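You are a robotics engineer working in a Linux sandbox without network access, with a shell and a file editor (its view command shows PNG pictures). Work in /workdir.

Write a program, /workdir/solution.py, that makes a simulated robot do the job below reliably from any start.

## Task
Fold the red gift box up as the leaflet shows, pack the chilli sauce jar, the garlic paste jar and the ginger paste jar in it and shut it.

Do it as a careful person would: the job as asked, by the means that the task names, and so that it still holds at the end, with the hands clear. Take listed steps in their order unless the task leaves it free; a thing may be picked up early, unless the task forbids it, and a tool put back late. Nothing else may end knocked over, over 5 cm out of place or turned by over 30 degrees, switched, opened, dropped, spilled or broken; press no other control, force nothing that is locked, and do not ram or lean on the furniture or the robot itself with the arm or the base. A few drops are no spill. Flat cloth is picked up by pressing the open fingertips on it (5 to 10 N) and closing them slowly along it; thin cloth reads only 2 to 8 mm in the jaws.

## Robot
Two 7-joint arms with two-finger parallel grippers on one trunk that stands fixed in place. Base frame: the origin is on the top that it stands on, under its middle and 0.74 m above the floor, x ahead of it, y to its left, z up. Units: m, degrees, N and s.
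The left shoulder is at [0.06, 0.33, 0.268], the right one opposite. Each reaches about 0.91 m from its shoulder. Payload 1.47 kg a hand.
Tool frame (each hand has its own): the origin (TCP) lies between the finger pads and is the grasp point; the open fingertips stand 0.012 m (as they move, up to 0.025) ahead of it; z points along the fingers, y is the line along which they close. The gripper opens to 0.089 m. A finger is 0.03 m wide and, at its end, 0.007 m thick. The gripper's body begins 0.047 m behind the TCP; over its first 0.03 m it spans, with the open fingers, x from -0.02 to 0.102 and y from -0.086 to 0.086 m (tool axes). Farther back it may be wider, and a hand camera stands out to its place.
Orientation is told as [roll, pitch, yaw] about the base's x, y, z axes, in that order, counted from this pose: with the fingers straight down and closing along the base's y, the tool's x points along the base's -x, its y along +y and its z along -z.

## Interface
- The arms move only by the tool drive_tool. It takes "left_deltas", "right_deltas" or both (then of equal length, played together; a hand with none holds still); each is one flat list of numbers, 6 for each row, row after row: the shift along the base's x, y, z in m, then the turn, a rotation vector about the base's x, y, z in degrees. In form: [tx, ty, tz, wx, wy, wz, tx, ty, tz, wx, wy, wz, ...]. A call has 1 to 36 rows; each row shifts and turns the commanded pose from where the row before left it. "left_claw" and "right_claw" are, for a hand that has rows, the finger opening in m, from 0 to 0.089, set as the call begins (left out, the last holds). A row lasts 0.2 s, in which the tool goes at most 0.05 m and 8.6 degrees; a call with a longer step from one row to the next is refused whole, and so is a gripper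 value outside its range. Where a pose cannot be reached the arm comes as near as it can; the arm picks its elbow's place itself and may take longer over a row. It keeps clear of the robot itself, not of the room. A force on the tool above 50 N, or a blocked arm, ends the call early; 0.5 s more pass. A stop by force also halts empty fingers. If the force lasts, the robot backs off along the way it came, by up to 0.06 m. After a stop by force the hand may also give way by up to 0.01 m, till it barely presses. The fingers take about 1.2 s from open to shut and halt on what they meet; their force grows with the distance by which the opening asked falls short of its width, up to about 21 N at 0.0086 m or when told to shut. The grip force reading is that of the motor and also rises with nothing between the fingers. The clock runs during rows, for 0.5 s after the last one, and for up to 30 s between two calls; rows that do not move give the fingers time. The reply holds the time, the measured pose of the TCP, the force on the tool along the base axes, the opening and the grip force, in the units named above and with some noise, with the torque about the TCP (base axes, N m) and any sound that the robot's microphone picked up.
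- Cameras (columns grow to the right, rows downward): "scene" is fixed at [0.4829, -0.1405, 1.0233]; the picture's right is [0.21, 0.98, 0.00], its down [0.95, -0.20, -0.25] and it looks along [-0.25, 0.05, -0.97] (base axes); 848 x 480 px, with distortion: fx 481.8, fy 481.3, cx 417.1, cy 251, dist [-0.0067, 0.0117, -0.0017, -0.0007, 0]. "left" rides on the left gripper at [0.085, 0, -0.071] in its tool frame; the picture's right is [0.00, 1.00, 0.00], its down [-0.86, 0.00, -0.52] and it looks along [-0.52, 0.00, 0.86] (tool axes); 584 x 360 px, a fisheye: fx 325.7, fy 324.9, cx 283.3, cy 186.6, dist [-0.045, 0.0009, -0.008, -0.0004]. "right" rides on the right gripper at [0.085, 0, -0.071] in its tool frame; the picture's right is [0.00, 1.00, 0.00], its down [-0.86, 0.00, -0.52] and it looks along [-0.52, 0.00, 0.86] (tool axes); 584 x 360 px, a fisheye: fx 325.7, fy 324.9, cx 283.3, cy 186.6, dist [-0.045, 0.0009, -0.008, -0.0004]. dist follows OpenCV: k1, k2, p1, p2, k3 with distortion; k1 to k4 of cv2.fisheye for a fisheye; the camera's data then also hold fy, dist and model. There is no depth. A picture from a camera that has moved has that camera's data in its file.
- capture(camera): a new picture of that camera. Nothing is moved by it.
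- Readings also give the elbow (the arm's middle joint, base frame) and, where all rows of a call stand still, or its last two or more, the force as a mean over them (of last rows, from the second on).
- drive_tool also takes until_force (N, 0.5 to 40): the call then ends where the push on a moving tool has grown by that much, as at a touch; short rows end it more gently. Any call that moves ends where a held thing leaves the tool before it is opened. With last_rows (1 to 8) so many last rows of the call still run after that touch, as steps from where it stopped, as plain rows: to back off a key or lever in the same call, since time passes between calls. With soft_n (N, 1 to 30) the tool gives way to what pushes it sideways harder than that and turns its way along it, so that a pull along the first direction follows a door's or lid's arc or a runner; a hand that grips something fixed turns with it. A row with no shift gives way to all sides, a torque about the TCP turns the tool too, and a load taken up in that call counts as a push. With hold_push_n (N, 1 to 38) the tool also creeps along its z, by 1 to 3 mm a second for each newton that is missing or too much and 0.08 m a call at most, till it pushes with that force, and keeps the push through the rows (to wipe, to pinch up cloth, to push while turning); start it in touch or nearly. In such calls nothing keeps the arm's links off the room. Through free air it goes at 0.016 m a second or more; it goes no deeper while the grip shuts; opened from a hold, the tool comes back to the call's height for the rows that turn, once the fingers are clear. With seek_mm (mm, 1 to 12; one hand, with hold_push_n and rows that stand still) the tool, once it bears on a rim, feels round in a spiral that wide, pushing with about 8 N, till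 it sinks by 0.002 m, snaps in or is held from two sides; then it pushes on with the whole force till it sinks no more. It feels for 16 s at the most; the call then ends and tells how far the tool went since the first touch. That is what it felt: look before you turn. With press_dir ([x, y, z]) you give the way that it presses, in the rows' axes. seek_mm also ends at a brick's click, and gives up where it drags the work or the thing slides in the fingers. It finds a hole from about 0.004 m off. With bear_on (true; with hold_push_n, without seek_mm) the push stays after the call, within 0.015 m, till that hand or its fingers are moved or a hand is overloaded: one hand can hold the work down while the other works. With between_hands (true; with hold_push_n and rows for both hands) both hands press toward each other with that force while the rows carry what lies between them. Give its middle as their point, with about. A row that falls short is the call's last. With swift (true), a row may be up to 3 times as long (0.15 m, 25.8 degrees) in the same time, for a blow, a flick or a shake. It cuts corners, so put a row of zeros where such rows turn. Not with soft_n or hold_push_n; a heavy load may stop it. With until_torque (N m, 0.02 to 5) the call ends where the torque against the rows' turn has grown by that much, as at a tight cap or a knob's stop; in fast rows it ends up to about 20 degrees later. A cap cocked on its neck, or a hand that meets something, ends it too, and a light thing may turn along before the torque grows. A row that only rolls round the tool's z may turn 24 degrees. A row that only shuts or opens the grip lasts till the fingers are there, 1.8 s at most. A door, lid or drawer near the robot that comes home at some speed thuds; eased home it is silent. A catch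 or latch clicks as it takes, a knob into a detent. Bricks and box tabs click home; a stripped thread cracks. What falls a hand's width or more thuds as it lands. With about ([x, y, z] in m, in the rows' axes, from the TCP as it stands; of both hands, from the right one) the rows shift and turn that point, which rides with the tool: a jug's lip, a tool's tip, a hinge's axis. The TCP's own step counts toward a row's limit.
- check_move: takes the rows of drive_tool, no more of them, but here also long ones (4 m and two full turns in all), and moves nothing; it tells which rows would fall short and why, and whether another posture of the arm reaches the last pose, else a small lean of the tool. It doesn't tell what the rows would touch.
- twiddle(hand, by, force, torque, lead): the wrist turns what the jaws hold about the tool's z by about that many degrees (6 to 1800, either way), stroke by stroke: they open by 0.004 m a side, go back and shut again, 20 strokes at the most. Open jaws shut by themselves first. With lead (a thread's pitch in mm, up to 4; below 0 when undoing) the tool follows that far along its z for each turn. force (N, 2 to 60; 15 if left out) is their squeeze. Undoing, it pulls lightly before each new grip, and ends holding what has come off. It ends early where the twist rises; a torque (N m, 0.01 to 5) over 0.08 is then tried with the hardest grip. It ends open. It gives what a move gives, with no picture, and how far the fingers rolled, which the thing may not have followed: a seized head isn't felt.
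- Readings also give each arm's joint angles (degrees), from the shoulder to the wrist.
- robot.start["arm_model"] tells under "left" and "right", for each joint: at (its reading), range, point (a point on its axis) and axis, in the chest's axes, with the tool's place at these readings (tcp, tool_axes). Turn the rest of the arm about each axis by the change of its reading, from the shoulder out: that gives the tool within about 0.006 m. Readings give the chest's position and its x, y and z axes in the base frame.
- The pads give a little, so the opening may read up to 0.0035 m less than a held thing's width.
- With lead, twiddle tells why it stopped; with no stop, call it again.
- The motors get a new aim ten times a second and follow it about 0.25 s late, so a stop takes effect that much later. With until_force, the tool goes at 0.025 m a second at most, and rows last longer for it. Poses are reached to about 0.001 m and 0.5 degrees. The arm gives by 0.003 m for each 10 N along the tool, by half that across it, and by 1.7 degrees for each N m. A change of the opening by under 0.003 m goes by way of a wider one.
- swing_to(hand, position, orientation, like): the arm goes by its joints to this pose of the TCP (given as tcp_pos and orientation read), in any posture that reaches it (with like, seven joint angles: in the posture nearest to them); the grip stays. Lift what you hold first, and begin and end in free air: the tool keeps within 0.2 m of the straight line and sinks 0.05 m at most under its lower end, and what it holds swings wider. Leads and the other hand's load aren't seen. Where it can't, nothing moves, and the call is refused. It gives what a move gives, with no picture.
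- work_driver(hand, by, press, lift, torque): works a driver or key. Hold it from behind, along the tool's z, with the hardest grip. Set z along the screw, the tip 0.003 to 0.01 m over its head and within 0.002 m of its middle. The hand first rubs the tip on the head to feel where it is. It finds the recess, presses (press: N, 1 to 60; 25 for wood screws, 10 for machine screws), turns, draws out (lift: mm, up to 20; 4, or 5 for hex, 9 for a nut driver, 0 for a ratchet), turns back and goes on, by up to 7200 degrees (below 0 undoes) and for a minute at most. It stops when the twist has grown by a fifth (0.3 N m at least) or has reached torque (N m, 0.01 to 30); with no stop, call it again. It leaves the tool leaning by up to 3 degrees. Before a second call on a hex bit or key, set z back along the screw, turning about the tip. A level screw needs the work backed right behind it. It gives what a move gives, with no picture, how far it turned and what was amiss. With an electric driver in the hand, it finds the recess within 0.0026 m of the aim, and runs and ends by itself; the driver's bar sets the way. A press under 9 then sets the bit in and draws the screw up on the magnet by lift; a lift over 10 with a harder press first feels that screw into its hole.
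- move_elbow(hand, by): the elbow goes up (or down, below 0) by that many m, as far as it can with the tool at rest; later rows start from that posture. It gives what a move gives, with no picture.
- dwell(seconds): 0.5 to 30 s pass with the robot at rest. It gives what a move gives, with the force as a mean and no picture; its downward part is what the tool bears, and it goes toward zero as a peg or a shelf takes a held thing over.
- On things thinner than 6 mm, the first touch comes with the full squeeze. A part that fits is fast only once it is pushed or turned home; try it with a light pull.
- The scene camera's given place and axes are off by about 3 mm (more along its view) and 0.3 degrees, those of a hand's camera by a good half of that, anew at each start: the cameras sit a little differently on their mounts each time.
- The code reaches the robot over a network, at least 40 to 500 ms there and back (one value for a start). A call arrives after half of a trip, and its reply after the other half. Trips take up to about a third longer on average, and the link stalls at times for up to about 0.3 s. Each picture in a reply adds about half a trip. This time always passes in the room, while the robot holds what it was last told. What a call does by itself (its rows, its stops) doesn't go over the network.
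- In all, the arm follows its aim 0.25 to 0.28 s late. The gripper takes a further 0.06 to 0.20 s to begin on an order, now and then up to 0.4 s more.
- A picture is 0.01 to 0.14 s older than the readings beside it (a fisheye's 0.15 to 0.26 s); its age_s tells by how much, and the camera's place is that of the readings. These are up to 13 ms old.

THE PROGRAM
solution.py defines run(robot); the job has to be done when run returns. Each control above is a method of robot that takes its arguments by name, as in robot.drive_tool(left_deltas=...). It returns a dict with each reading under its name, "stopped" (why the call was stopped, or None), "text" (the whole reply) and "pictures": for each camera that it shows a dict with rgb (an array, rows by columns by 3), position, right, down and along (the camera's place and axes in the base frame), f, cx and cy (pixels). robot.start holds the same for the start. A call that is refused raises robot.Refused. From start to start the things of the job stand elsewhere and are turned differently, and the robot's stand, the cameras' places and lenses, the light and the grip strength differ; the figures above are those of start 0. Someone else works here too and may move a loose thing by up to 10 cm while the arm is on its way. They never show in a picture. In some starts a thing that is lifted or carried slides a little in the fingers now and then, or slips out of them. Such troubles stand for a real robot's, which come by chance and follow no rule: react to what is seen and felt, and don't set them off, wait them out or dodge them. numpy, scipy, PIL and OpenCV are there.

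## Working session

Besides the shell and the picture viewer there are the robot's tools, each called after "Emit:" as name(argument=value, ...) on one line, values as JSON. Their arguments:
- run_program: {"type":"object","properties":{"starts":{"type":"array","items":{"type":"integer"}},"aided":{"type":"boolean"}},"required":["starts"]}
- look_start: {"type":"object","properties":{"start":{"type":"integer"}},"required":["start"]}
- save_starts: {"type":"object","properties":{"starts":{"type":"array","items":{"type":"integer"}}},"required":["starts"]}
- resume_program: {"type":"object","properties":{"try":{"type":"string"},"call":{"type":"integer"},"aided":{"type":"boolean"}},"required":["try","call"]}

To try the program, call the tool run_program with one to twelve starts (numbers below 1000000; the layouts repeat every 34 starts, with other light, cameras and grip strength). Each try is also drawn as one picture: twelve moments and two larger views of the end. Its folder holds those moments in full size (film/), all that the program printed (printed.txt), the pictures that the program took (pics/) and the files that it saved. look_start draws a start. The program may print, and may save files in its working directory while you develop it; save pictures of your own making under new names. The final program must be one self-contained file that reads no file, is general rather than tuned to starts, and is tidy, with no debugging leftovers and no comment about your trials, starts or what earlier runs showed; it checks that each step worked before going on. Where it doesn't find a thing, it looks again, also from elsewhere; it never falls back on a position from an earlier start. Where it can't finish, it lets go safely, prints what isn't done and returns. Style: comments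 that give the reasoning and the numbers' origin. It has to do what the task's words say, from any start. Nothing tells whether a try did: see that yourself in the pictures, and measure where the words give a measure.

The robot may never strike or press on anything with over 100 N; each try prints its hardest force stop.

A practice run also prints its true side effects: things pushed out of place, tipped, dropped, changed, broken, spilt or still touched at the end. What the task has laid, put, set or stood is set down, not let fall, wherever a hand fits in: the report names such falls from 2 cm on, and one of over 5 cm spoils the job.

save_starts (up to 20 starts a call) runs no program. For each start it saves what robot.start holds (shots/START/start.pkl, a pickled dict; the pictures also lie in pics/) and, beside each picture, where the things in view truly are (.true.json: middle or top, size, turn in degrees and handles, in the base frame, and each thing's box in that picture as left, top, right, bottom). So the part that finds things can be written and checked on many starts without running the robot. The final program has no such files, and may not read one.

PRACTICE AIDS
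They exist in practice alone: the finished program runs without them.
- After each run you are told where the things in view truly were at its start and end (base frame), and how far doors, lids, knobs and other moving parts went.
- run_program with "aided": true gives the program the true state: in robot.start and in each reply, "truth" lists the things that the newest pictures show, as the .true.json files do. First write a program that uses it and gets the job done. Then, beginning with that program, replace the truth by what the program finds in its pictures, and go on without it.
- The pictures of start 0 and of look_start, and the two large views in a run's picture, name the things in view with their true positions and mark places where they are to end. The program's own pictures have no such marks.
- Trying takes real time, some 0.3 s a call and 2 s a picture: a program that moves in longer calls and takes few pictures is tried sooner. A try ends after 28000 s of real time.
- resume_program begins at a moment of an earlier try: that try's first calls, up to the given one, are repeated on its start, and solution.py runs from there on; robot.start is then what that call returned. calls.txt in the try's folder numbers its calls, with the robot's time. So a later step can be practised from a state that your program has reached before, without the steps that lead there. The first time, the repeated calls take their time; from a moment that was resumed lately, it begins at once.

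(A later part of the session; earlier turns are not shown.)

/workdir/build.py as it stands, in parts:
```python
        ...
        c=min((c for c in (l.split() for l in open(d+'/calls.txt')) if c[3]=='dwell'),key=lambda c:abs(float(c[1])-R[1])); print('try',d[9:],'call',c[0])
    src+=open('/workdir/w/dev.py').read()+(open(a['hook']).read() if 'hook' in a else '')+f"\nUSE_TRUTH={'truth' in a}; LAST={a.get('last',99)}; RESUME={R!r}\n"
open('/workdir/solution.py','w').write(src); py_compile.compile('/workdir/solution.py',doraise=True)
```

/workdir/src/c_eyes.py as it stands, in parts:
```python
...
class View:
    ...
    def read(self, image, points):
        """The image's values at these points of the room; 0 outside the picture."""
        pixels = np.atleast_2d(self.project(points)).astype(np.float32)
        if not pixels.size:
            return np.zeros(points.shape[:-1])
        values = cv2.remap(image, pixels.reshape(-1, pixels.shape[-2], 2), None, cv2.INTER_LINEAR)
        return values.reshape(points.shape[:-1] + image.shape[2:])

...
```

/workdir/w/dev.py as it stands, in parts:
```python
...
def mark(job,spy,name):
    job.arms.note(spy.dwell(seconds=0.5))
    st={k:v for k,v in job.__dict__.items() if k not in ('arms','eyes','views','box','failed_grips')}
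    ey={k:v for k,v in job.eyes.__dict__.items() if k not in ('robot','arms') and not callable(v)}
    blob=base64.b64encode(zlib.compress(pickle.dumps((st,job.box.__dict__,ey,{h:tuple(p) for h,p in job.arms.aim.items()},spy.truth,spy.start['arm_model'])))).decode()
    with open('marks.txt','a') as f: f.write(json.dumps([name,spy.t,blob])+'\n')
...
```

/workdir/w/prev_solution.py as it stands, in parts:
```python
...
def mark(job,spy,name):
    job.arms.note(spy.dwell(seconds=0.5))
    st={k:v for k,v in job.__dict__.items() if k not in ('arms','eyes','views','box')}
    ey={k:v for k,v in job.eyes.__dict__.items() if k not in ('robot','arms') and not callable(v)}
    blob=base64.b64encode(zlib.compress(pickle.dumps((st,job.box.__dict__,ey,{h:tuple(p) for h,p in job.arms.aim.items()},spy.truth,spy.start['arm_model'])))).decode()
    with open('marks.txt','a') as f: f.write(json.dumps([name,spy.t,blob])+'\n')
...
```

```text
truly, parts that move: red gift box left front ear turns from 90 (shut) to 0 (open) degrees: -0 at the start, -26.7 to 172 on the way, 89.5 at the end; red gift box front wall turns from 90 (shut) to 0 (open) degrees: 0 at the start, -7 to 146.4 on the way, 83.4 at the end; red gift box left outer wall turns from 90 (shut) to 0 (open) degrees: -0 at the start, -0 to 90.4 on the way, 89.6 at the end; red gift box left wall top turns from 90 (shut) to 0 (open) degrees: 0 at the start, -1.1 to 90.2 on the way, 81.1 at the end; red gift box left inner wall turns from 90 (shut) to 0 (open) degrees: 0 at the start, -1 to 109.3 on the way, 98.5 at the end; red gift box right front ear turns from 90 (shut) to 0 (open) degrees: -0 at the start, -26.7 to 171 on the way, 89.5 at the end; red gift box left back ear turns from 90 (shut) to 0 (open) degrees: 0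 at the start, -25.2 to 165.8 on the way, 89.5 at the end; red gift box back wall turns from 90 (shut) to 0 (open) degrees: -0 at the start, -1.4 to 148.1 on the way, 91.2 at the end
ended 12 calls 593 cpu 32

start 122: the program crashed; ended at 40 s after 17 calls; force stops 0; side effects: none; picture: runs/077_start122/film.png
truly, at the start (base frame, m): red gift box middle [0.163, -0.021, 0.002], turned 115.0 degrees; chilli sauce jar middle [0.228, 0.235, 0.02], turned -167.0 degrees; red gift box inside top [0.16, -0.023, 0.003], turned 115.0 degrees; garlic paste jar middle [0.036, 0.223, 0.02], turned 124.0 degrees; ginger paste jar middle [0.226, -0.364, 0.02], turned 40.0 degrees; red gift box left inner wall middle [0.249, -0.204, 0.002], turned to 0.0 degrees (shut 90.0, open 0.0); red gift box left front ear middle [0.294, -0.092, 0.002], turned to -0.0 degrees (shut 90.0, open 0.0); red gift box left wall top middle [0.234, -0.172, 0.002], turned to 0.0 degrees (shut 90.0, open 0.0); red gift box left outer wall middle [0.219, -0.14, 0.002], turned to -0.0 degrees (shut 90.0, open 0.0); red gift box right front ear middle [0.192, 0.125, 0.002], turned to -0.0 degrees (shut 90.0, open 0.0); red gift box front wall middle [0.244, 0.017, 0.002], turned to 0.0 degrees (shut 90.0, open 0.0); red gift box left back ear middle [0.135, -0.167, 0.002], turned to 0.0 degrees (shut 90.0, open 0.0); red gift box right outer wall middle [0.108, 0.097, 0.002], turned to -0.0 degrees (shut 90.0, open 0.0); red gift box right wall top middle [0.092, 0.13, 0.002], turned to 0.0 degrees (shut 90.0, open 0.0)
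truly, at the end (base frame, m): red gift box middle [0.163, -0.021, 0.002], turned 115.0 degrees; chilli sauce jar middle [0.228, 0.235, 0.02], turned -167.0 degrees; red gift box inside top [0.16, -0.023, 0.003], turned 115.0 degrees; garlic paste jar middle [0.036, 0.223, 0.02], turned 124.0 degrees; ginger paste jar middle [0.226, -0.364, 0.02], turned 40.0 degrees; red gift box left front ear middle [0.294, -0.092, 0.002], turned to -0.0 degrees (shut 90.0, open 0.0); red gift box left inner wall middle [0.249, -0.204, 0.002], turned to 0.0 degrees (shut 90.0, open 0.0); red gift box left wall top middle [0.234, -0.172, 0.002], turned to 0.0 degrees (shut 90.0, open 0.0); red gift box left outer wall middle [0.219, -0.14, 0.002], turned to -0.0 degrees (shut 90.0, open 0.0); red gift box front wall middle [0.244, 0.017, 0.002], turned to 0.0 degrees (shut 90.0, open 0.0); red gift box right front ear middle [0.192, 0.125, 0.002], turned to -0.0 degrees (shut 90.0, open 0.0); red gift box left back ear middle [0.135, -0.167, 0.002], turned to 0.0 degrees (shut 90.0, open 0.0); red gift box right outer wall middle [0.108, 0.097, 0.002], turned to -0.0 degrees (shut 90.0, open 0.0); red gift box right wall top middle [0.092, 0.13, 0.002], turned to 0.0 degrees (shut 90.0, open 0.0); red gift box right inner wall middle [0.077, 0.162, 0.002], turned to 0.0 degrees (shut 90.0, open 0.0); red gift box back wall middle [0.083, -0.059, 0.002], turned to -0.0 degrees (shut 90.0, open 0.0)
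truly, parts that move: red gift box left inner wall turns from 90 (shut) to 0 (open) degrees: 0 at the start, 0 to 0 on the way, 0 at the end; red gift box left front ear turns from 90 (shut) to 0 (open) degrees: -0 at the start, -0 to -0 on the way, -0 at the end; red gift box left wall top turns from 90 (shut) to 0 (open) degrees: 0 at the start, 0 to 0 on the way, 0 at the end; red gift box left outer wall turns from 90 (shut) to 0 (open) degrees: -0 at the start, -0 to -0 on the way, -0 at the end; red gift box right front ear turns from 90 (shut) to 0 (open) degrees: -0 at the start, -0 to -0 on the way, -0 at the end; red gift box front wall turns from 90 (shut) to 0 (open) degrees: 0 at the start, 0 to 0 on the way, 0 at the end; red gift box left back ear turns from 90 (shut) to 0 (open) degrees: 0 at the start, 0 to 0 on the way, 0 at the end; red gift box right outer wall turns from 90 (shut) to 0 (open) degrees: -0 at the start, -0 to -0 on the way, -0 at the end
Traceback (most recent call last):
  File "solution.py", line 2085, in run
    job.tag='survey'; job.survey(); report(job,spy,'survey'); log('jars',np.round(job.jars).astype(int).tolist(),'wall',job.left_wall)
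                      ~~~~~~~~~~^^
  File "solution.py", line 1965, in survey
    raise Unfinished("the blank is not to be seen")
<run_path>.Unfinished: the blank is not to be seen

start 123: the program ran to its end; ended at 1014 s after 503 calls; force stops 0; side effects: none; picture: runs/077_start123/film.png
truly, at the start (base frame, m): red gift box middle [0.246, 0.187, 0.002], turned 110.0 degrees; chilli sauce jar middle [0.264, 0.411, 0.02], turned -36.0 degrees; red gift box inside top [0.242, 0.185, 0.003], turned 110.0 degrees; garlic paste jar middle [0.158, 0.532, 0.02], turned 12.0 degrees; ginger paste jar middle [0.199, -0.318, 0.02], turned -15.0 degrees; red gift box left front ear middle [0.369, 0.103, 0.002], turned to -0.0 degrees (shut 90.0, open 0.0); red gift box left wall top middle [0.302, 0.03, 0.002], turned to 0.0 degrees (shut 90.0, open 0.0); red gift box left inner wall middle [0.314, -0.004, 0.002], turned to 0.0 degrees (shut 90.0, open 0.0); red gift box left outer wall middle [0.29, 0.063, 0.002], turned to -0.0 degrees (shut 90.0, open 0.0); red gift box front wall middle [0.329, 0.217, 0.002], turned to 0.0 degrees (shut 90.0, open 0.0); red gift box left back ear middle [0.204, 0.044, 0.002], turned to 0.0 degrees (shut 90.0, open 0.0); red gift box back wall middle [0.162, 0.157, 0.002], turned to -0.0 degrees (shut 90.0, open 0.0); red gift box left lid wing middle [0.117, 0.022, 0.002], turned to 0.0 degrees (shut 90.0, open 0.0); red gift box right inner wall middle [0.177, 0.377, 0.002], turned to 0.0 degrees (shut 90.0, open 0.0); red gift box right front ear middle [0.288, 0.329, 0.002], turned to -0.0 degrees (shut 90.0, open 0.0)
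truly, at the end (base frame, m): red gift box right wall top middle [0.247, 0.095, 0.067], turned to 86.0 degrees (shut 90.0, open 0.0); red gift box left wall top middle [0.241, -0.095, 0.067], turned to 87.4 degrees (shut 90.0, open 0.0); red gift box right front ear middle [0.281, 0.094, 0.034], turned to 89.7 degrees (shut 90.0, open 0.0); red gift box left front ear middle [0.275, -0.096, 0.034], turned to 89.6 degrees (shut 90.0, open 0.0); red gift box right lid wing middle [0.246, 0.088, 0.04], turned to 88.0 degrees (shut 90.0, open 0.0); red gift box right outer wall middle [0.247, 0.099, 0.034], turned to 89.6 degrees (shut 90.0, open 0.0); red gift box left lid wing middle [0.241, -0.087, 0.04], turned to 88.0 degrees (shut 90.0, open 0.0); red gift box right inner wall middle [0.247, 0.092, 0.035], turned to 94.4 degrees (shut 90.0, open 0.0); red gift box left outer wall middle [0.241, -0.098, 0.034], turned to 89.6 degrees (shut 90.0, open 0.0); red gift box left inner wall middle [0.241, -0.092, 0.035], turned to 93.0 degrees (shut 90.0, open 0.0); red gift box front wall middle [0.303, -0.001, 0.034], turned to 85.9 degrees (shut 90.0, open 0.0); red gift box lid middle [0.244, 0.0, 0.064], turned to 91.1 degrees (shut 90.0, open 0.0); red gift box tuck flap middle [0.298, -0.001, 0.033], turned to 88.5 degrees (shut 90.0, open 0.0)
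truly, parts that move: red gift box left front ear turns from 90 (shut) to 0 (open) degrees: -0 at the start, -23 to 171.3 on the way, 89.6 at the end; red gift box left wall top turns from 90 (shut) to 0 (open) degrees: 0 at the start, 0 to 90.7 on the way, 87.4 at the end; red gift box left inner wall turns from 90 (shut) to 0 (open) degrees: 0 at the start, 0 to 109.6 on the way, 93 at the end; red gift box left outer wall turns from 90 (shut) to 0 (open) degrees: -0 at the start, -0 to 90.4 on the way, 89.6 at the end; red gift box front wall turns from 90 (shut) to 0 (open) degrees: 0 at the start, -5.5 to 145 on the way, 85.9 at the end; red gift box left back ear turns from 90 (shut) to 0 (open) degrees: 0 at the start, -26.3 to 166.9 on the way, 89.5 at the end; red gift box back wall turns from 90 (shut) to 0 (open) degrees: -0 at the start, -0 to 148.3 on the way, 91.2 at the end; red gift box left lid wing turns from 90 (shut) to 0 (open) degrees: 0 at the start, 0 to 92.8 on the way, 88 at the end
ended 12 calls 503 cpu 29

start 124: the program crashed; ended at 839 s after 498 calls; force stops 0; side effects: none; picture: runs/077_start124/film.png
truly, at the start (base frame, m): red gift box middle [0.283, 0.022, 0.002], turned 78.0 degrees; chilli sauce jar middle [0.225, 0.3, 0.02], turned 26.0 degrees; red gift box inside top [0.279, 0.023, 0.003], turned 78.0 degrees; garlic paste jar middle [0.029, 0.215, 0.02], turned -137.0 degrees; ginger paste jar middle [0.251, -0.313, 0.02], turned 119.0 degrees; red gift box right inner wall middle [0.324, 0.22, 0.002], turned to 0.0 degrees (shut 90.0, open 0.0); red gift box right wall top middle [0.317, 0.185, 0.002], turned to 0.0 degrees (shut 90.0, open 0.0); red gift box right front ear middle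 [0.393, 0.121, 0.002], turned to -0.0 degrees (shut 90.0, open 0.0); red gift box right outer wall middle [0.31, 0.15, 0.002], turned to -0.0 degrees (shut 90.0, open 0.0); red gift box left front ear middle [0.345, -0.114, 0.002], turned to -0.0 degrees (shut 90.0, open 0.0); red gift box front wall middle [0.37, 0.004, 0.002], turned to 0.0 degrees (shut 90.0, open 0.0); red gift box left outer wall middle [0.257, -0.106, 0.002], turned to -0.0 degrees (shut 90.0, open 0.0); red gift box left wall top middle [0.249, -0.142, 0.002], turned to 0.0 degrees (shut 90.0, open 0.0); red gift box right back ear middle [0.222, 0.157, 0.002], turned to 0.0 degrees (shut 90.0, open 0.0); red gift box left inner wall middle [0.242, -0.176, 0.002], turned to 0.0 degrees (shut 90.0, open 0.0); red gift box left back ear middle [0.173, -0.078, 0.002], turned to 0.0 degrees (shut 90.0, open 0.0)
truly, at the end (base frame, m): red gift box middle [0.257, -0.001, 0.002], turned 89.0 degrees; chilli sauce jar middle [0.267, 0.053, 0.023], turned 11.0 degrees; red gift box inside top [0.253, -0.001, 0.003], turned 89.0 degrees; garlic paste jar middle [0.266, -0.001, 0.023], turned -93.0 degrees; ginger paste jar middle [0.266, -0.056, 0.023], turned -137.0 degrees; red gift box right wall top middle [0.258, 0.094, 0.067], turned to 80.2 degrees (shut 90.0, open 0.0); red gift box left wall top middle [0.256, -0.096, 0.067], turned to 80.7 degrees (shut 90.0, open 0.0); red gift box right lid wing middle [0.186, 0.111, 0.121], turned to 0.3 degrees (shut 90.0, open 0.0); red gift box right front ear middle [0.292, 0.094, 0.034], turned to 89.5 degrees (shut 90.0, open 0.0); red gift box left lid wing middle [0.184, -0.111, 0.121], turned to 1.3 degrees (shut 90.0, open 0.0); red gift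 box left front ear middle [0.289, -0.097, 0.034], turned to 89.5 degrees (shut 90.0, open 0.0); red gift box right outer wall middle [0.258, 0.097, 0.034], turned to 89.6 degrees (shut 90.0, open 0.0); red gift box right inner wall middle [0.258, 0.09, 0.036], turned to 99.1 degrees (shut 90.0, open 0.0); red gift box left outer wall middle [0.256, -0.1, 0.034], turned to 89.6 degrees (shut 90.0, open 0.0); red gift box left inner wall middle [0.256, -0.092, 0.036], turned to 98.6 degrees (shut 90.0, open 0.0); red gift box tuck flap middle [0.172, 0.0, 0.203], turned to -0.0 degrees (shut 90.0, open 0.0)
truly, parts that move: red gift box right inner wall turns from 90 (shut) to 0 (open) degrees: 0 at the start, 0 to 121.4 on the way, 99.1 at the end; red gift box right wall top turns from 90 (shut) to 0 (open) degrees: 0 at the start, -0.4 to 83.3 on the way, 80.2 at the end; red gift box right front ear turns from 90 (shut) to 0 (open) degrees: -0 at the start, -15 to 170.2 on the way, 89.5 at the end; red gift box right outer wall turns from 90 (shut) to 0 (open) degrees: -0 at the start, -0.4 to 90.4 on the way, 89.6 at the end; red gift box left front ear turns from 90 (shut) to 0 (open) degrees: -0 at the start, -15 to 171.4 on the way, 89.5 at the end; red gift box front wall turns from 90 (shut) to 0 (open) degrees: 0 at the start, -5.4 to 142.5 on the way, 85.8 at the end; red gift box left outer wall turns from 90 (shut) to 0 (open) degrees: -0 at the start, -0 to 90.4 on the way, 89.6 at the end; red gift box left wall top turns from 90 (shut) to 0 (open) degrees: 0 at the start, -0.6 to 90.7 on the way, 80.7 at the end
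pack the jars: the jar is no longer where it was
Traceback (most recent call last):
  File "solution.py", line 2091, in run
    job.tag=str(i); mark(job,spy,str(i)); job.carry_out(steps[i]); report(job,spy,f'{i} {steps[i].what}')
                    ~~~~^^^^^^^^^^^^^^^^
  File "solution.py", line 2075, in mark
    blob=base64.b64encode(zlib.compress(pickle.dumps((st,job.box.__dict__,ey,{h:tuple(p) for h,p in job.arms.aim.items()},spy.truth,spy.start['arm_model'])))).decode()
                                        ~~~~~~~~~~~~^^^^^^^^^^^^^^^^^^^^^^^^^^^^^^^^^^^^^^^^^^^^^^^^^^^^^^^^^^^^^^^^^^^^^^^^^^^^^^^^^^^^^^^^^^^^^^^^^^^^^^^^
_pickle.PicklingError: Can't pickle <class '<run_path>.Stance'>: import of module '<run_path>' failed

start 155: the program ran to its end; ended at 1389 s after 747 calls; force stops 1, the hardest at 50 N; side effects: none; picture: runs/077_start155/film.png
truly, at the start (base frame, m): red gift box middle [0.191, 0.081, 0.002], turned 96.0 degrees; chilli sauce jar middle [-0.005, 0.228, 0.021], turned 168.0 degrees; red gift box inside top [0.187, 0.08, 0.003], turned 96.0 degrees; garlic paste jar middle [0.187, 0.428, 0.02], turned 148.0 degrees; ginger paste jar middle [0.064, -0.205, 0.02], turned -26.0 degrees; red gift box front wall middle [0.279, 0.089, 0.002], turned to -0.0 degrees (shut 90.0, open 0.0); red gift box left front ear middle [0.29, -0.03, 0.002], turned to 0.0 degrees (shut 90.0, open 0.0); red gift box right front ear middle [0.266, 0.209, 0.002], turned to -0.0 degrees (shut 90.0, open 0.0); red gift box left outer wall middle [0.204, -0.05, 0.002], turned to 0.0 degrees (shut 90.0, open 0.0); red gift box left wall top middle [0.207, -0.085, 0.002], turned to -0.0 degrees (shut 90.0, open 0.0); red gift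 box right outer wall middle [0.178, 0.211, 0.002], turned to 0.0 degrees (shut 90.0, open 0.0); red gift box left inner wall middle [0.211, -0.121, 0.002], turned to -0.0 degrees (shut 90.0, open 0.0); red gift box right inner wall middle [0.171, 0.282, 0.002], turned to -0.0 degrees (shut 90.0, open 0.0); red gift box right wall top middle [0.174, 0.247, 0.002], turned to -0.0 degrees (shut 90.0, open 0.0); red gift box back wall middle [0.102, 0.072, 0.002], turned to -0.0 degrees (shut 90.0, open 0.0); red gift box left back ear middle [0.116, -0.048, 0.002], turned to 0.0 degrees (shut 90.0, open 0.0)
truly, at the end (base frame, m): red gift box middle [0.258, 0.001, 0.002], turned 90.0 degrees; chilli sauce jar middle [-0.004, 0.228, 0.02], turned 170.0 degrees; red gift box inside top [0.254, 0.001, 0.003], turned 90.0 degrees; garlic paste jar middle [0.269, 0.057, 0.023], turned 31.0 degrees; ginger paste jar middle [0.267, -0.054, 0.023], turned -12.0 degrees; red gift box right wall top middle [0.258, 0.097, 0.067], turned to 80.0 degrees (shut 90.0, open 0.0); red gift box left wall top middle [0.257, -0.094, 0.067], turned to 80.6 degrees (shut 90.0, open 0.0); red gift box right lid wing middle [0.186, 0.113, 0.121], turned to 0.3 degrees (shut 90.0, open 0.0); red gift box left lid wing middle [0.185, -0.109, 0.121], turned to 1.3 degrees (shut 90.0, open 0.0); red gift box left front ear middle [0.29, -0.094, 0.034], turned to 89.5 degrees (shut 90.0, open 0.0); red gift box right front ear middle [0.291, 0.096, 0.034], turned to 89.5 degrees (shut 90.0, open 0.0); red gift box right outer wall middle [0.258, 0.1, 0.034], turned to 89.6 degrees (shut 90.0, open 0.0); red gift box left outer wall middle [0.257, -0.097, 0.034], turned to 89.6 degrees (shut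 90.0, open 0.0); red gift box right inner wall middle [0.258, 0.093, 0.036], turned to 99.2 degrees (shut 90.0, open 0.0); red gift box left inner wall middle [0.257, -0.09, 0.036], turned to 98.7 degrees (shut 90.0, open 0.0); red gift box tuck flap middle [0.173, 0.002, 0.203], turned to -0.0 degrees (shut 90.0, open 0.0)
truly, parts that move: red gift box front wall turns from 90 (shut) to 0 (open) degrees: -0 at the start, -5.5 to 141.4 on the way, 86.8 at the end; red gift box left front ear turns from 90 (shut) to 0 (open) degrees: 0 at the start, -13.3 to 170.6 on the way, 89.5 at the end; red gift box right front ear turns from 90 (shut) to 0 (open) degrees: -0 at the start, -13.3 to 170.7 on the way, 89.5 at the end; red gift box left outer wall turns from 90 (shut) to 0 (open) degrees: 0 at the start, 0 to 90.4 on the way, 89.6 at the end; red gift box left wall top turns from 90 (shut) to 0 (open) degrees: -0 at the start, -0.7 to 91 on the way, 80.6 at the end; red gift box right outer wall turns from 90 (shut) to 0 (open) degrees: 0 at the start, -0.1 to 90.4 on the way, 89.6 at the end; red gift box left inner wall turns from 90 (shut) to 0 (open) degrees: -0 at the start, -0.1 to 109.4 on the way, 98.7 at the end; red gift box right inner wall turns from 90 (shut) to 0 (open) degrees: -0 at the start, -0 to 109.2 on the way, 99.2 at the end
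  STOP 426.8 stopped in row 3 (left hand): the force on the tool passed its limit at 50 N (the readings
crease the front wall: stopped in row 3 (left hand): the force on the tool passed its limit at 50 N (the readings are from after the stop); the commanded pose is now the measured one
pack the jars: no way was found to pack a jar
pack the jars: no way was found to pack a jar
pack the jars: no way was found to pack a jar
pack the jars: no way was found to pack a jar
pack the jars: no way was found to pack a jar
pack the jars: no way was found to pack a jar
pack the jars: no way was found to pack a jar
pack the jars: no way was found to pack a jar
[1389s] FAILED at 10: it did not work in several tries: box 259,1,89  | est b=82 be+=90 be-=90 f=88 fe+=93 fe-=95 i+=99 i-=99 o+=90 o-=90 r+=81 r-=81 ey0.48
ended 10 calls 747 cpu 67
```

```bash
cd /workdir
python3 - <<'E'
s=open('/workdir/w/dev.py').read()
s=s.replace("if k not in ('arms','eyes','views','box')}","if k not in ('arms','eyes','views','box','failed_grips')}")
open('/workdir/w/dev.py','w').write(s)
E
sed -n 176,340p src/c_eyes.py; ls w/*.py | tr '\n' ' '; sed -n 1,40p w/vs.py
```

```text
class Eyes:
    def __init__(self, robot, arms):
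        self.robot, self.arms = robot, arms
        self.mounts = {camera: np.zeros(6) for camera in MOUNT_ERROR}  # shift and turn, in its own axes

    def look(self, cameras=("left", "right", "scene")):
        return [View(camera, self.robot.capture(camera=camera)["pictures"][camera], self.mounts[camera],
                     finger_corners(self.arms.pose(camera), self.arms.width(camera)) if camera in SIGN else ())
                for camera in cameras]

    # --- the box ---------------------------------------------------------------------------------

    def fit(self, box, views, reaches, ignored=(), mounts=False):
        """Shift, turn and fold the model till its edges lie on those in the pictures (Gauss-Newton).
        Returns the number of edge points in view and the share of them that was found."""
        loose = [name for name in PANELS if name.rstrip("+-") in FOLD_RANGE and abs(box.folds[name]) > 3
                 and not ("ear" in name and box.folds["outer" + name[-1]] > 45)]
        cameras = list(MOUNT_ERROR) if mounts else []
        spread = vec(40, 40, 15, *[6] * len(loose), *[e for camera in cameras for e in MOUNT_ERROR[camera]])
        gone = np.zeros(len(spread))
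        unseen = BLANK.carries[[BLANK.names.index(name) for name in ignored]].any(axis=0)
        for reach in reaches:
            card = Card(box.centre, box.yaw, box.folds)
            matrix, pull, found = np.diag(spread ** -2), -gone / spread ** 2, []
            for view in views:
                panels, points, steps = card.edges(view)
                panels, points, steps = (a[~unseen[panels]] for a in (panels, points, steps))
                if not len(panels):
                    continue
                offsets, sharpness = view.find_edges(points, steps, reach)
                slopes = self.slopes(card, box, view, panels, points, steps, loose, cameras)
                # Neighbouring points err together, so each counts as if it were 2 pixels off.
                weights = sharpness / (1 + (offsets / (0.3 * reach)) ** 2) / 2 ** 2
                matrix += slopes.T @ (slopes * weights[:, None])
                pull += slopes.T @ (offsets * weights)
                found += list((sharpness > 0.5) & (abs(offsets) < 2))
            change = np.linalg.solve(matrix, pull)
            gone += change
            box.centre, box.yaw = box.centre + vec(*change[:2], 0), box.yaw + change[2]
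            for name, turn in zip(loose, change[3:]):
                box.folds[name] += turn
            for camera, part in zip(cameras, change[3 + len(loose):].reshape(-1, 6)):
                self.mounts[camera] += part
        return len(found), np.mean(found) if found else 0.0

    @staticmethod
    def slopes(card, box, view, panels, points, steps, loose, cameras):
        """How many pixels each edge point moves for one mm or degree of each unknown."""
        per_mm = steps / dot(steps, steps)[:, None]

        def turning(axis, about):
            return np.radians(dot(np.cross(axis, points - about), per_mm))

        columns = [per_mm[:, 0], per_mm[:, 1], turning(UP, box.centre)]
        for name in loose:
            k, panel = BLANK.names.index(name), PANELS[name]
            columns.append(turning(card.way([k], [panel.axis]), card.place([k], [panel.hinge]))
                           * BLANK.carries[k, panels])
        for camera in cameras:
            own = -1.0 * (camera == view.camera)
            columns += [own * per_mm @ axis for axis in view.axes.T]
            columns += [own * turning(axis, view.place) for axis in view.axes.T]
        return np.column_stack(columns)

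    @staticmethod
    def evidence(card, views):
        """Edges that are found speak for a model; missing ones, and card where nothing is red, against it."""
        total = 0.0
        for view in views:
            _, points, steps = card.edges(view)
            if len(points):
                total += (view.find_edges(points, steps, 2.5)[1] - 0.4).sum()
            faces = card.place(BLANK.face_panel, BLANK.faces)
            total -= ((view.read(view.redness, faces) < RED) * view.read(view.usable, faces)).sum()
        return total

    def refine(self, box, views, unsure):
        """Refine a place that is known to some 10 mm; unsure folds are tried over their whole range."""
        self.fit(box, views, (14, 14, 9, 6), ignored=unsure)
        for name in unsure:
            least, most = FOLD_RANGE[name.rstrip("+-")]
            # The lid's far end moves fast, so the creases that carry it are tried in finer steps.
            angles = np.arange(least, most + 1, 2 if name in ("back", "lid") else 4)
            # Where the pictures do not tell, as for a flap inside the box, the expected angle wins.
            box.folds[name] = max(angles, key=lambda angle: self.evidence(
                Card(box.centre, box.yaw, {**box.folds, name: angle}), views) - abs(angle - box.folds[name]) / 15)
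        return self.fit(box, views, (9, 6, 4, 3, 3))

    @staticmethod
    def search(box, views, reach, turn, spacing=6):
        """The likeliest places for the box within this reach and turn of its last one: those at which
        most of the model falls on red, and little of it beside."""
        faces = Card(np.zeros(3), 0, box.folds).place(BLANK.face_panel, BLANK.faces)
        levels = np.round(faces[:, 2] / 12).astype(int)
        margin = 330 // spacing  # no part of the blank is farther from its middle
        size = 2 * (reach // spacing)
        x, y = (np.mgrid[:size + 2 * margin, :size + 2 * margin] - margin - size / 2) * spacing + box.centre[:2, None, None]
        red = {}
        for level in set(levels):
            points = np.stack([x, y, np.full(x.shape, max(12 * level, 3))], axis=-1)
            red[level] = sum(np.where(view.read(view.redness, points) > RED, 1, -2)
                             * view.read(view.usable, points) for view in views).astype(np.float32)
        found = []
        for yaw in box.yaw + np.arange(-turn, turn, 3):
            cells = np.round(faces @ rotation(UP * yaw)[:2].T / spacing).astype(int) + margin
            score = sum(red[level][i:i + size, j:j + size] for (i, j), level in zip(cells, levels))
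            i, j = np.add(np.unravel_index(score.argmax(), score.shape), margin)
            found.append((score.max(), x[i, j], y[i, j], yaw))
        boxes = []
        for _, *centre, yaw in sorted(found, reverse=True):
            if all(abs(wrap(yaw - other.yaw)) > 7 for other in boxes):
                boxes.append(Box(centre, yaw, box.folds))
        return boxes[:5]

    def locate(self, box, views, unsure=(), reach=130, turn=45):
        """Bring the box up to date: look where it was, and round about if it fits badly there.
        Returns whether it was found; a true fit finds 0.7 to 0.95 of the model's edges."""
        close_views = [view for view in views if view.camera in SIGN]
        fits = []

        def fits_well(trial):
            count, share = self.refine(trial, close_views, unsure)
            if count > 40 and share > 0.55:
                fits.append((self.evidence(Card(trial.centre, trial.yaw, trial.folds), close_views), trial))
            return count > 60 and share > 0.8

        if not fits_well(Box(box.centre, box.yaw, box.folds)):
            any(map(fits_well, self.search(box, views, reach, turn)))
        if fits:
            _, best = max(fits, key=lambda fit: fit[0])
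            box.centre, box.yaw, box.folds = best.centre, best.yaw, best.folds
        return bool(fits)

    def calibrate(self, box, views):
        """Seen from several sides, the flat blank shows how each camera really sits on its mount."""
        self.fit(box, views, (8, 6, 4, 3, 3, 3), mounts=True)

    def has_moved(self, box, views):
        """Whether the pictures fit the box much better at a place over 7 mm from where it is thought to be."""
        there = Box(box.centre, box.yaw, box.folds)
        if not self.locate(there, views):
            return False
        views = [view for view in views if view.camera in SIGN]
        gain = (self.evidence(Card(there.centre, there.yaw, there.folds), views)
                - self.evidence(Card(box.centre, box.yaw, there.folds), views))
        return gain > 15 and length(there.centre - box.centre) + 2 * abs(there.yaw - box.yaw) > 7

    @staticmethod
    def find_left_wall(views):
        """The y of the wall at the table's left end, 13 beyond where the wood's warm colour ends."""
        view = max((view for view in views if view.camera == "left"), key=lambda view: view.place[1])
        x, y = np.mgrid[120:280:4, 440:760:4]
        colours = view.read(view.colours, np.stack([x, y, 0 * x], axis=-1))
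        warmth = np.median(colours[..., 0] - colours[..., 2], axis=0)
        pale = warmth < np.median(warmth[:15]) - 0.13
        # With less than 530 there would be no room for the arm itself.
        return max(530, 13 + min(y[0, pale], default=760))

    # --- the jars --------------------------------------------------------------------------------

    @staticmethod
    def lid_likeness(view, grid, spacing, spared=2):
        """Above 1 where a jar's lid is: a pale label, 15 in radius and with dark lettering, in a ring
w/cam.py w/chain.py w/clr.py w/cover.py w/crop.py w/data.py w/dev.py w/e1.py w/e10.py w/e11.py w/e12.py w/e13.py w/e14.py w/e15.py w/e16.py w/e17.py w/e18.py w/e2.py w/e3.py w/e4.py w/e5.py w/e6.py w/e7.py w/e8.py w/e9.py w/ed.py w/fa.py w/film.py w/final_071.py w/geo.py w/h_latch.py w/h_plan.py w/h_plan2.py w/h_short.py w/h_slide.py w/ikfit.py w/jarview.py w/jdata.py w/jn.py w/jt.py w/jt2.py w/jt3.py w/jt4.py w/kin.py w/leaf.py w/lib.py w/mkplan.py w/moved_test.py w/near.py w/near2.py w/pack.py w/parts.py w/pk.py w/pk2.py w/plan_test.py w/plan_view.py w/prev_solution.py w/pt2.py w/pt3.py w/rect.py w/rect2.py w/rect3.py w/rect4.py w/sheet.py w/slide_test.py w/steps.py w/sub.py w/t1.py w/truth.py w/vs.py w/vt.py w/wall.py w/x_jar.py w/x_side.py w/x_side2.py import sys; sys.path.insert(0,'/workdir/w')
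from vt import *
r,arms,E=setup(); rng=np.random.default_rng(1); res={}
for run in sys.argv[1].split(','):
    L=looks(run); S=[l for l in L if l['tag']=='survey']
    if S:
        V=sum((views_of(l,r,arms,E) for l in S),[]); box=Box((0,0),0); t=time.time(); print(E.find_box(box,V),time.time()-t); E.calibrate(box,V)
    for i,l in enumerate(L):
        if l['tag']=='survey' or len(l['files'])<2 or not true_box(l['truth']): continue
        V=views_of(l,r,arms,E); c,yaw=true_box(l['truth']); watch=min(arms.pose(h).place[2] for h in SIGN)>240
        b=Box(c+rng.uniform(20,100)*heading(rng.uniform(0,360)),yaw+rng.uniform(-20,20),l['folds']); t=time.time()
        ok=E.locate(b,V,UNS.get(l['tag'],()) if watch else ()); good=ok and length(b.centre-c)<3 and abs(wrap(b.yaw-yaw))<2
        res.setdefault('W' if watch else 'C',[]).append(good)
        if not good: print(run,i,l['tag'],'W' if watch else 'C',ok,(b.centre-c).round(),round(b.yaw-yaw),f'{time.time()-t:.1f}s')
print({k:(sum(v),len(v)) for k,v in res.items()})
```

```bash
cd /workdir && ls runs/077_start122/pics/*.png | tr '\n' ' '; python3 - <<'E'
import cv2,glob,numpy as np
F=sorted(glob.glob('/workdir/runs/077_start122/pics/*.png'))
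T=[cv2.resize(cv2.imread(f),(420,260)) for f in F[-9:]]
for t,f in zip(T,F[-9:]): cv2.putText(t,f.split('/')[-1],(5,15),0,0.5,(0,255,255),1)
T+=[0*T[0]]*(9-len(T))
cv2.imwrite('/workdir/w/v.png',np.vstack([np.hstack(T[i:i+3]) for i in (0,3,6)]))
E
```

```text
runs/077_start122/pics/000_left.png runs/077_start122/pics/000_right.png runs/077_start122/pics/000_scene.png runs/077_start122/pics/005_left.png runs/077_start122/pics/006_right.png runs/077_start122/pics/007_scene.png runs/077_start122/pics/009_left.png runs/077_start122/pics/010_right.png runs/077_start122/pics/011_scene.png runs/077_start122/pics/014_left.png runs/077_start122/pics/019_right.png 
```

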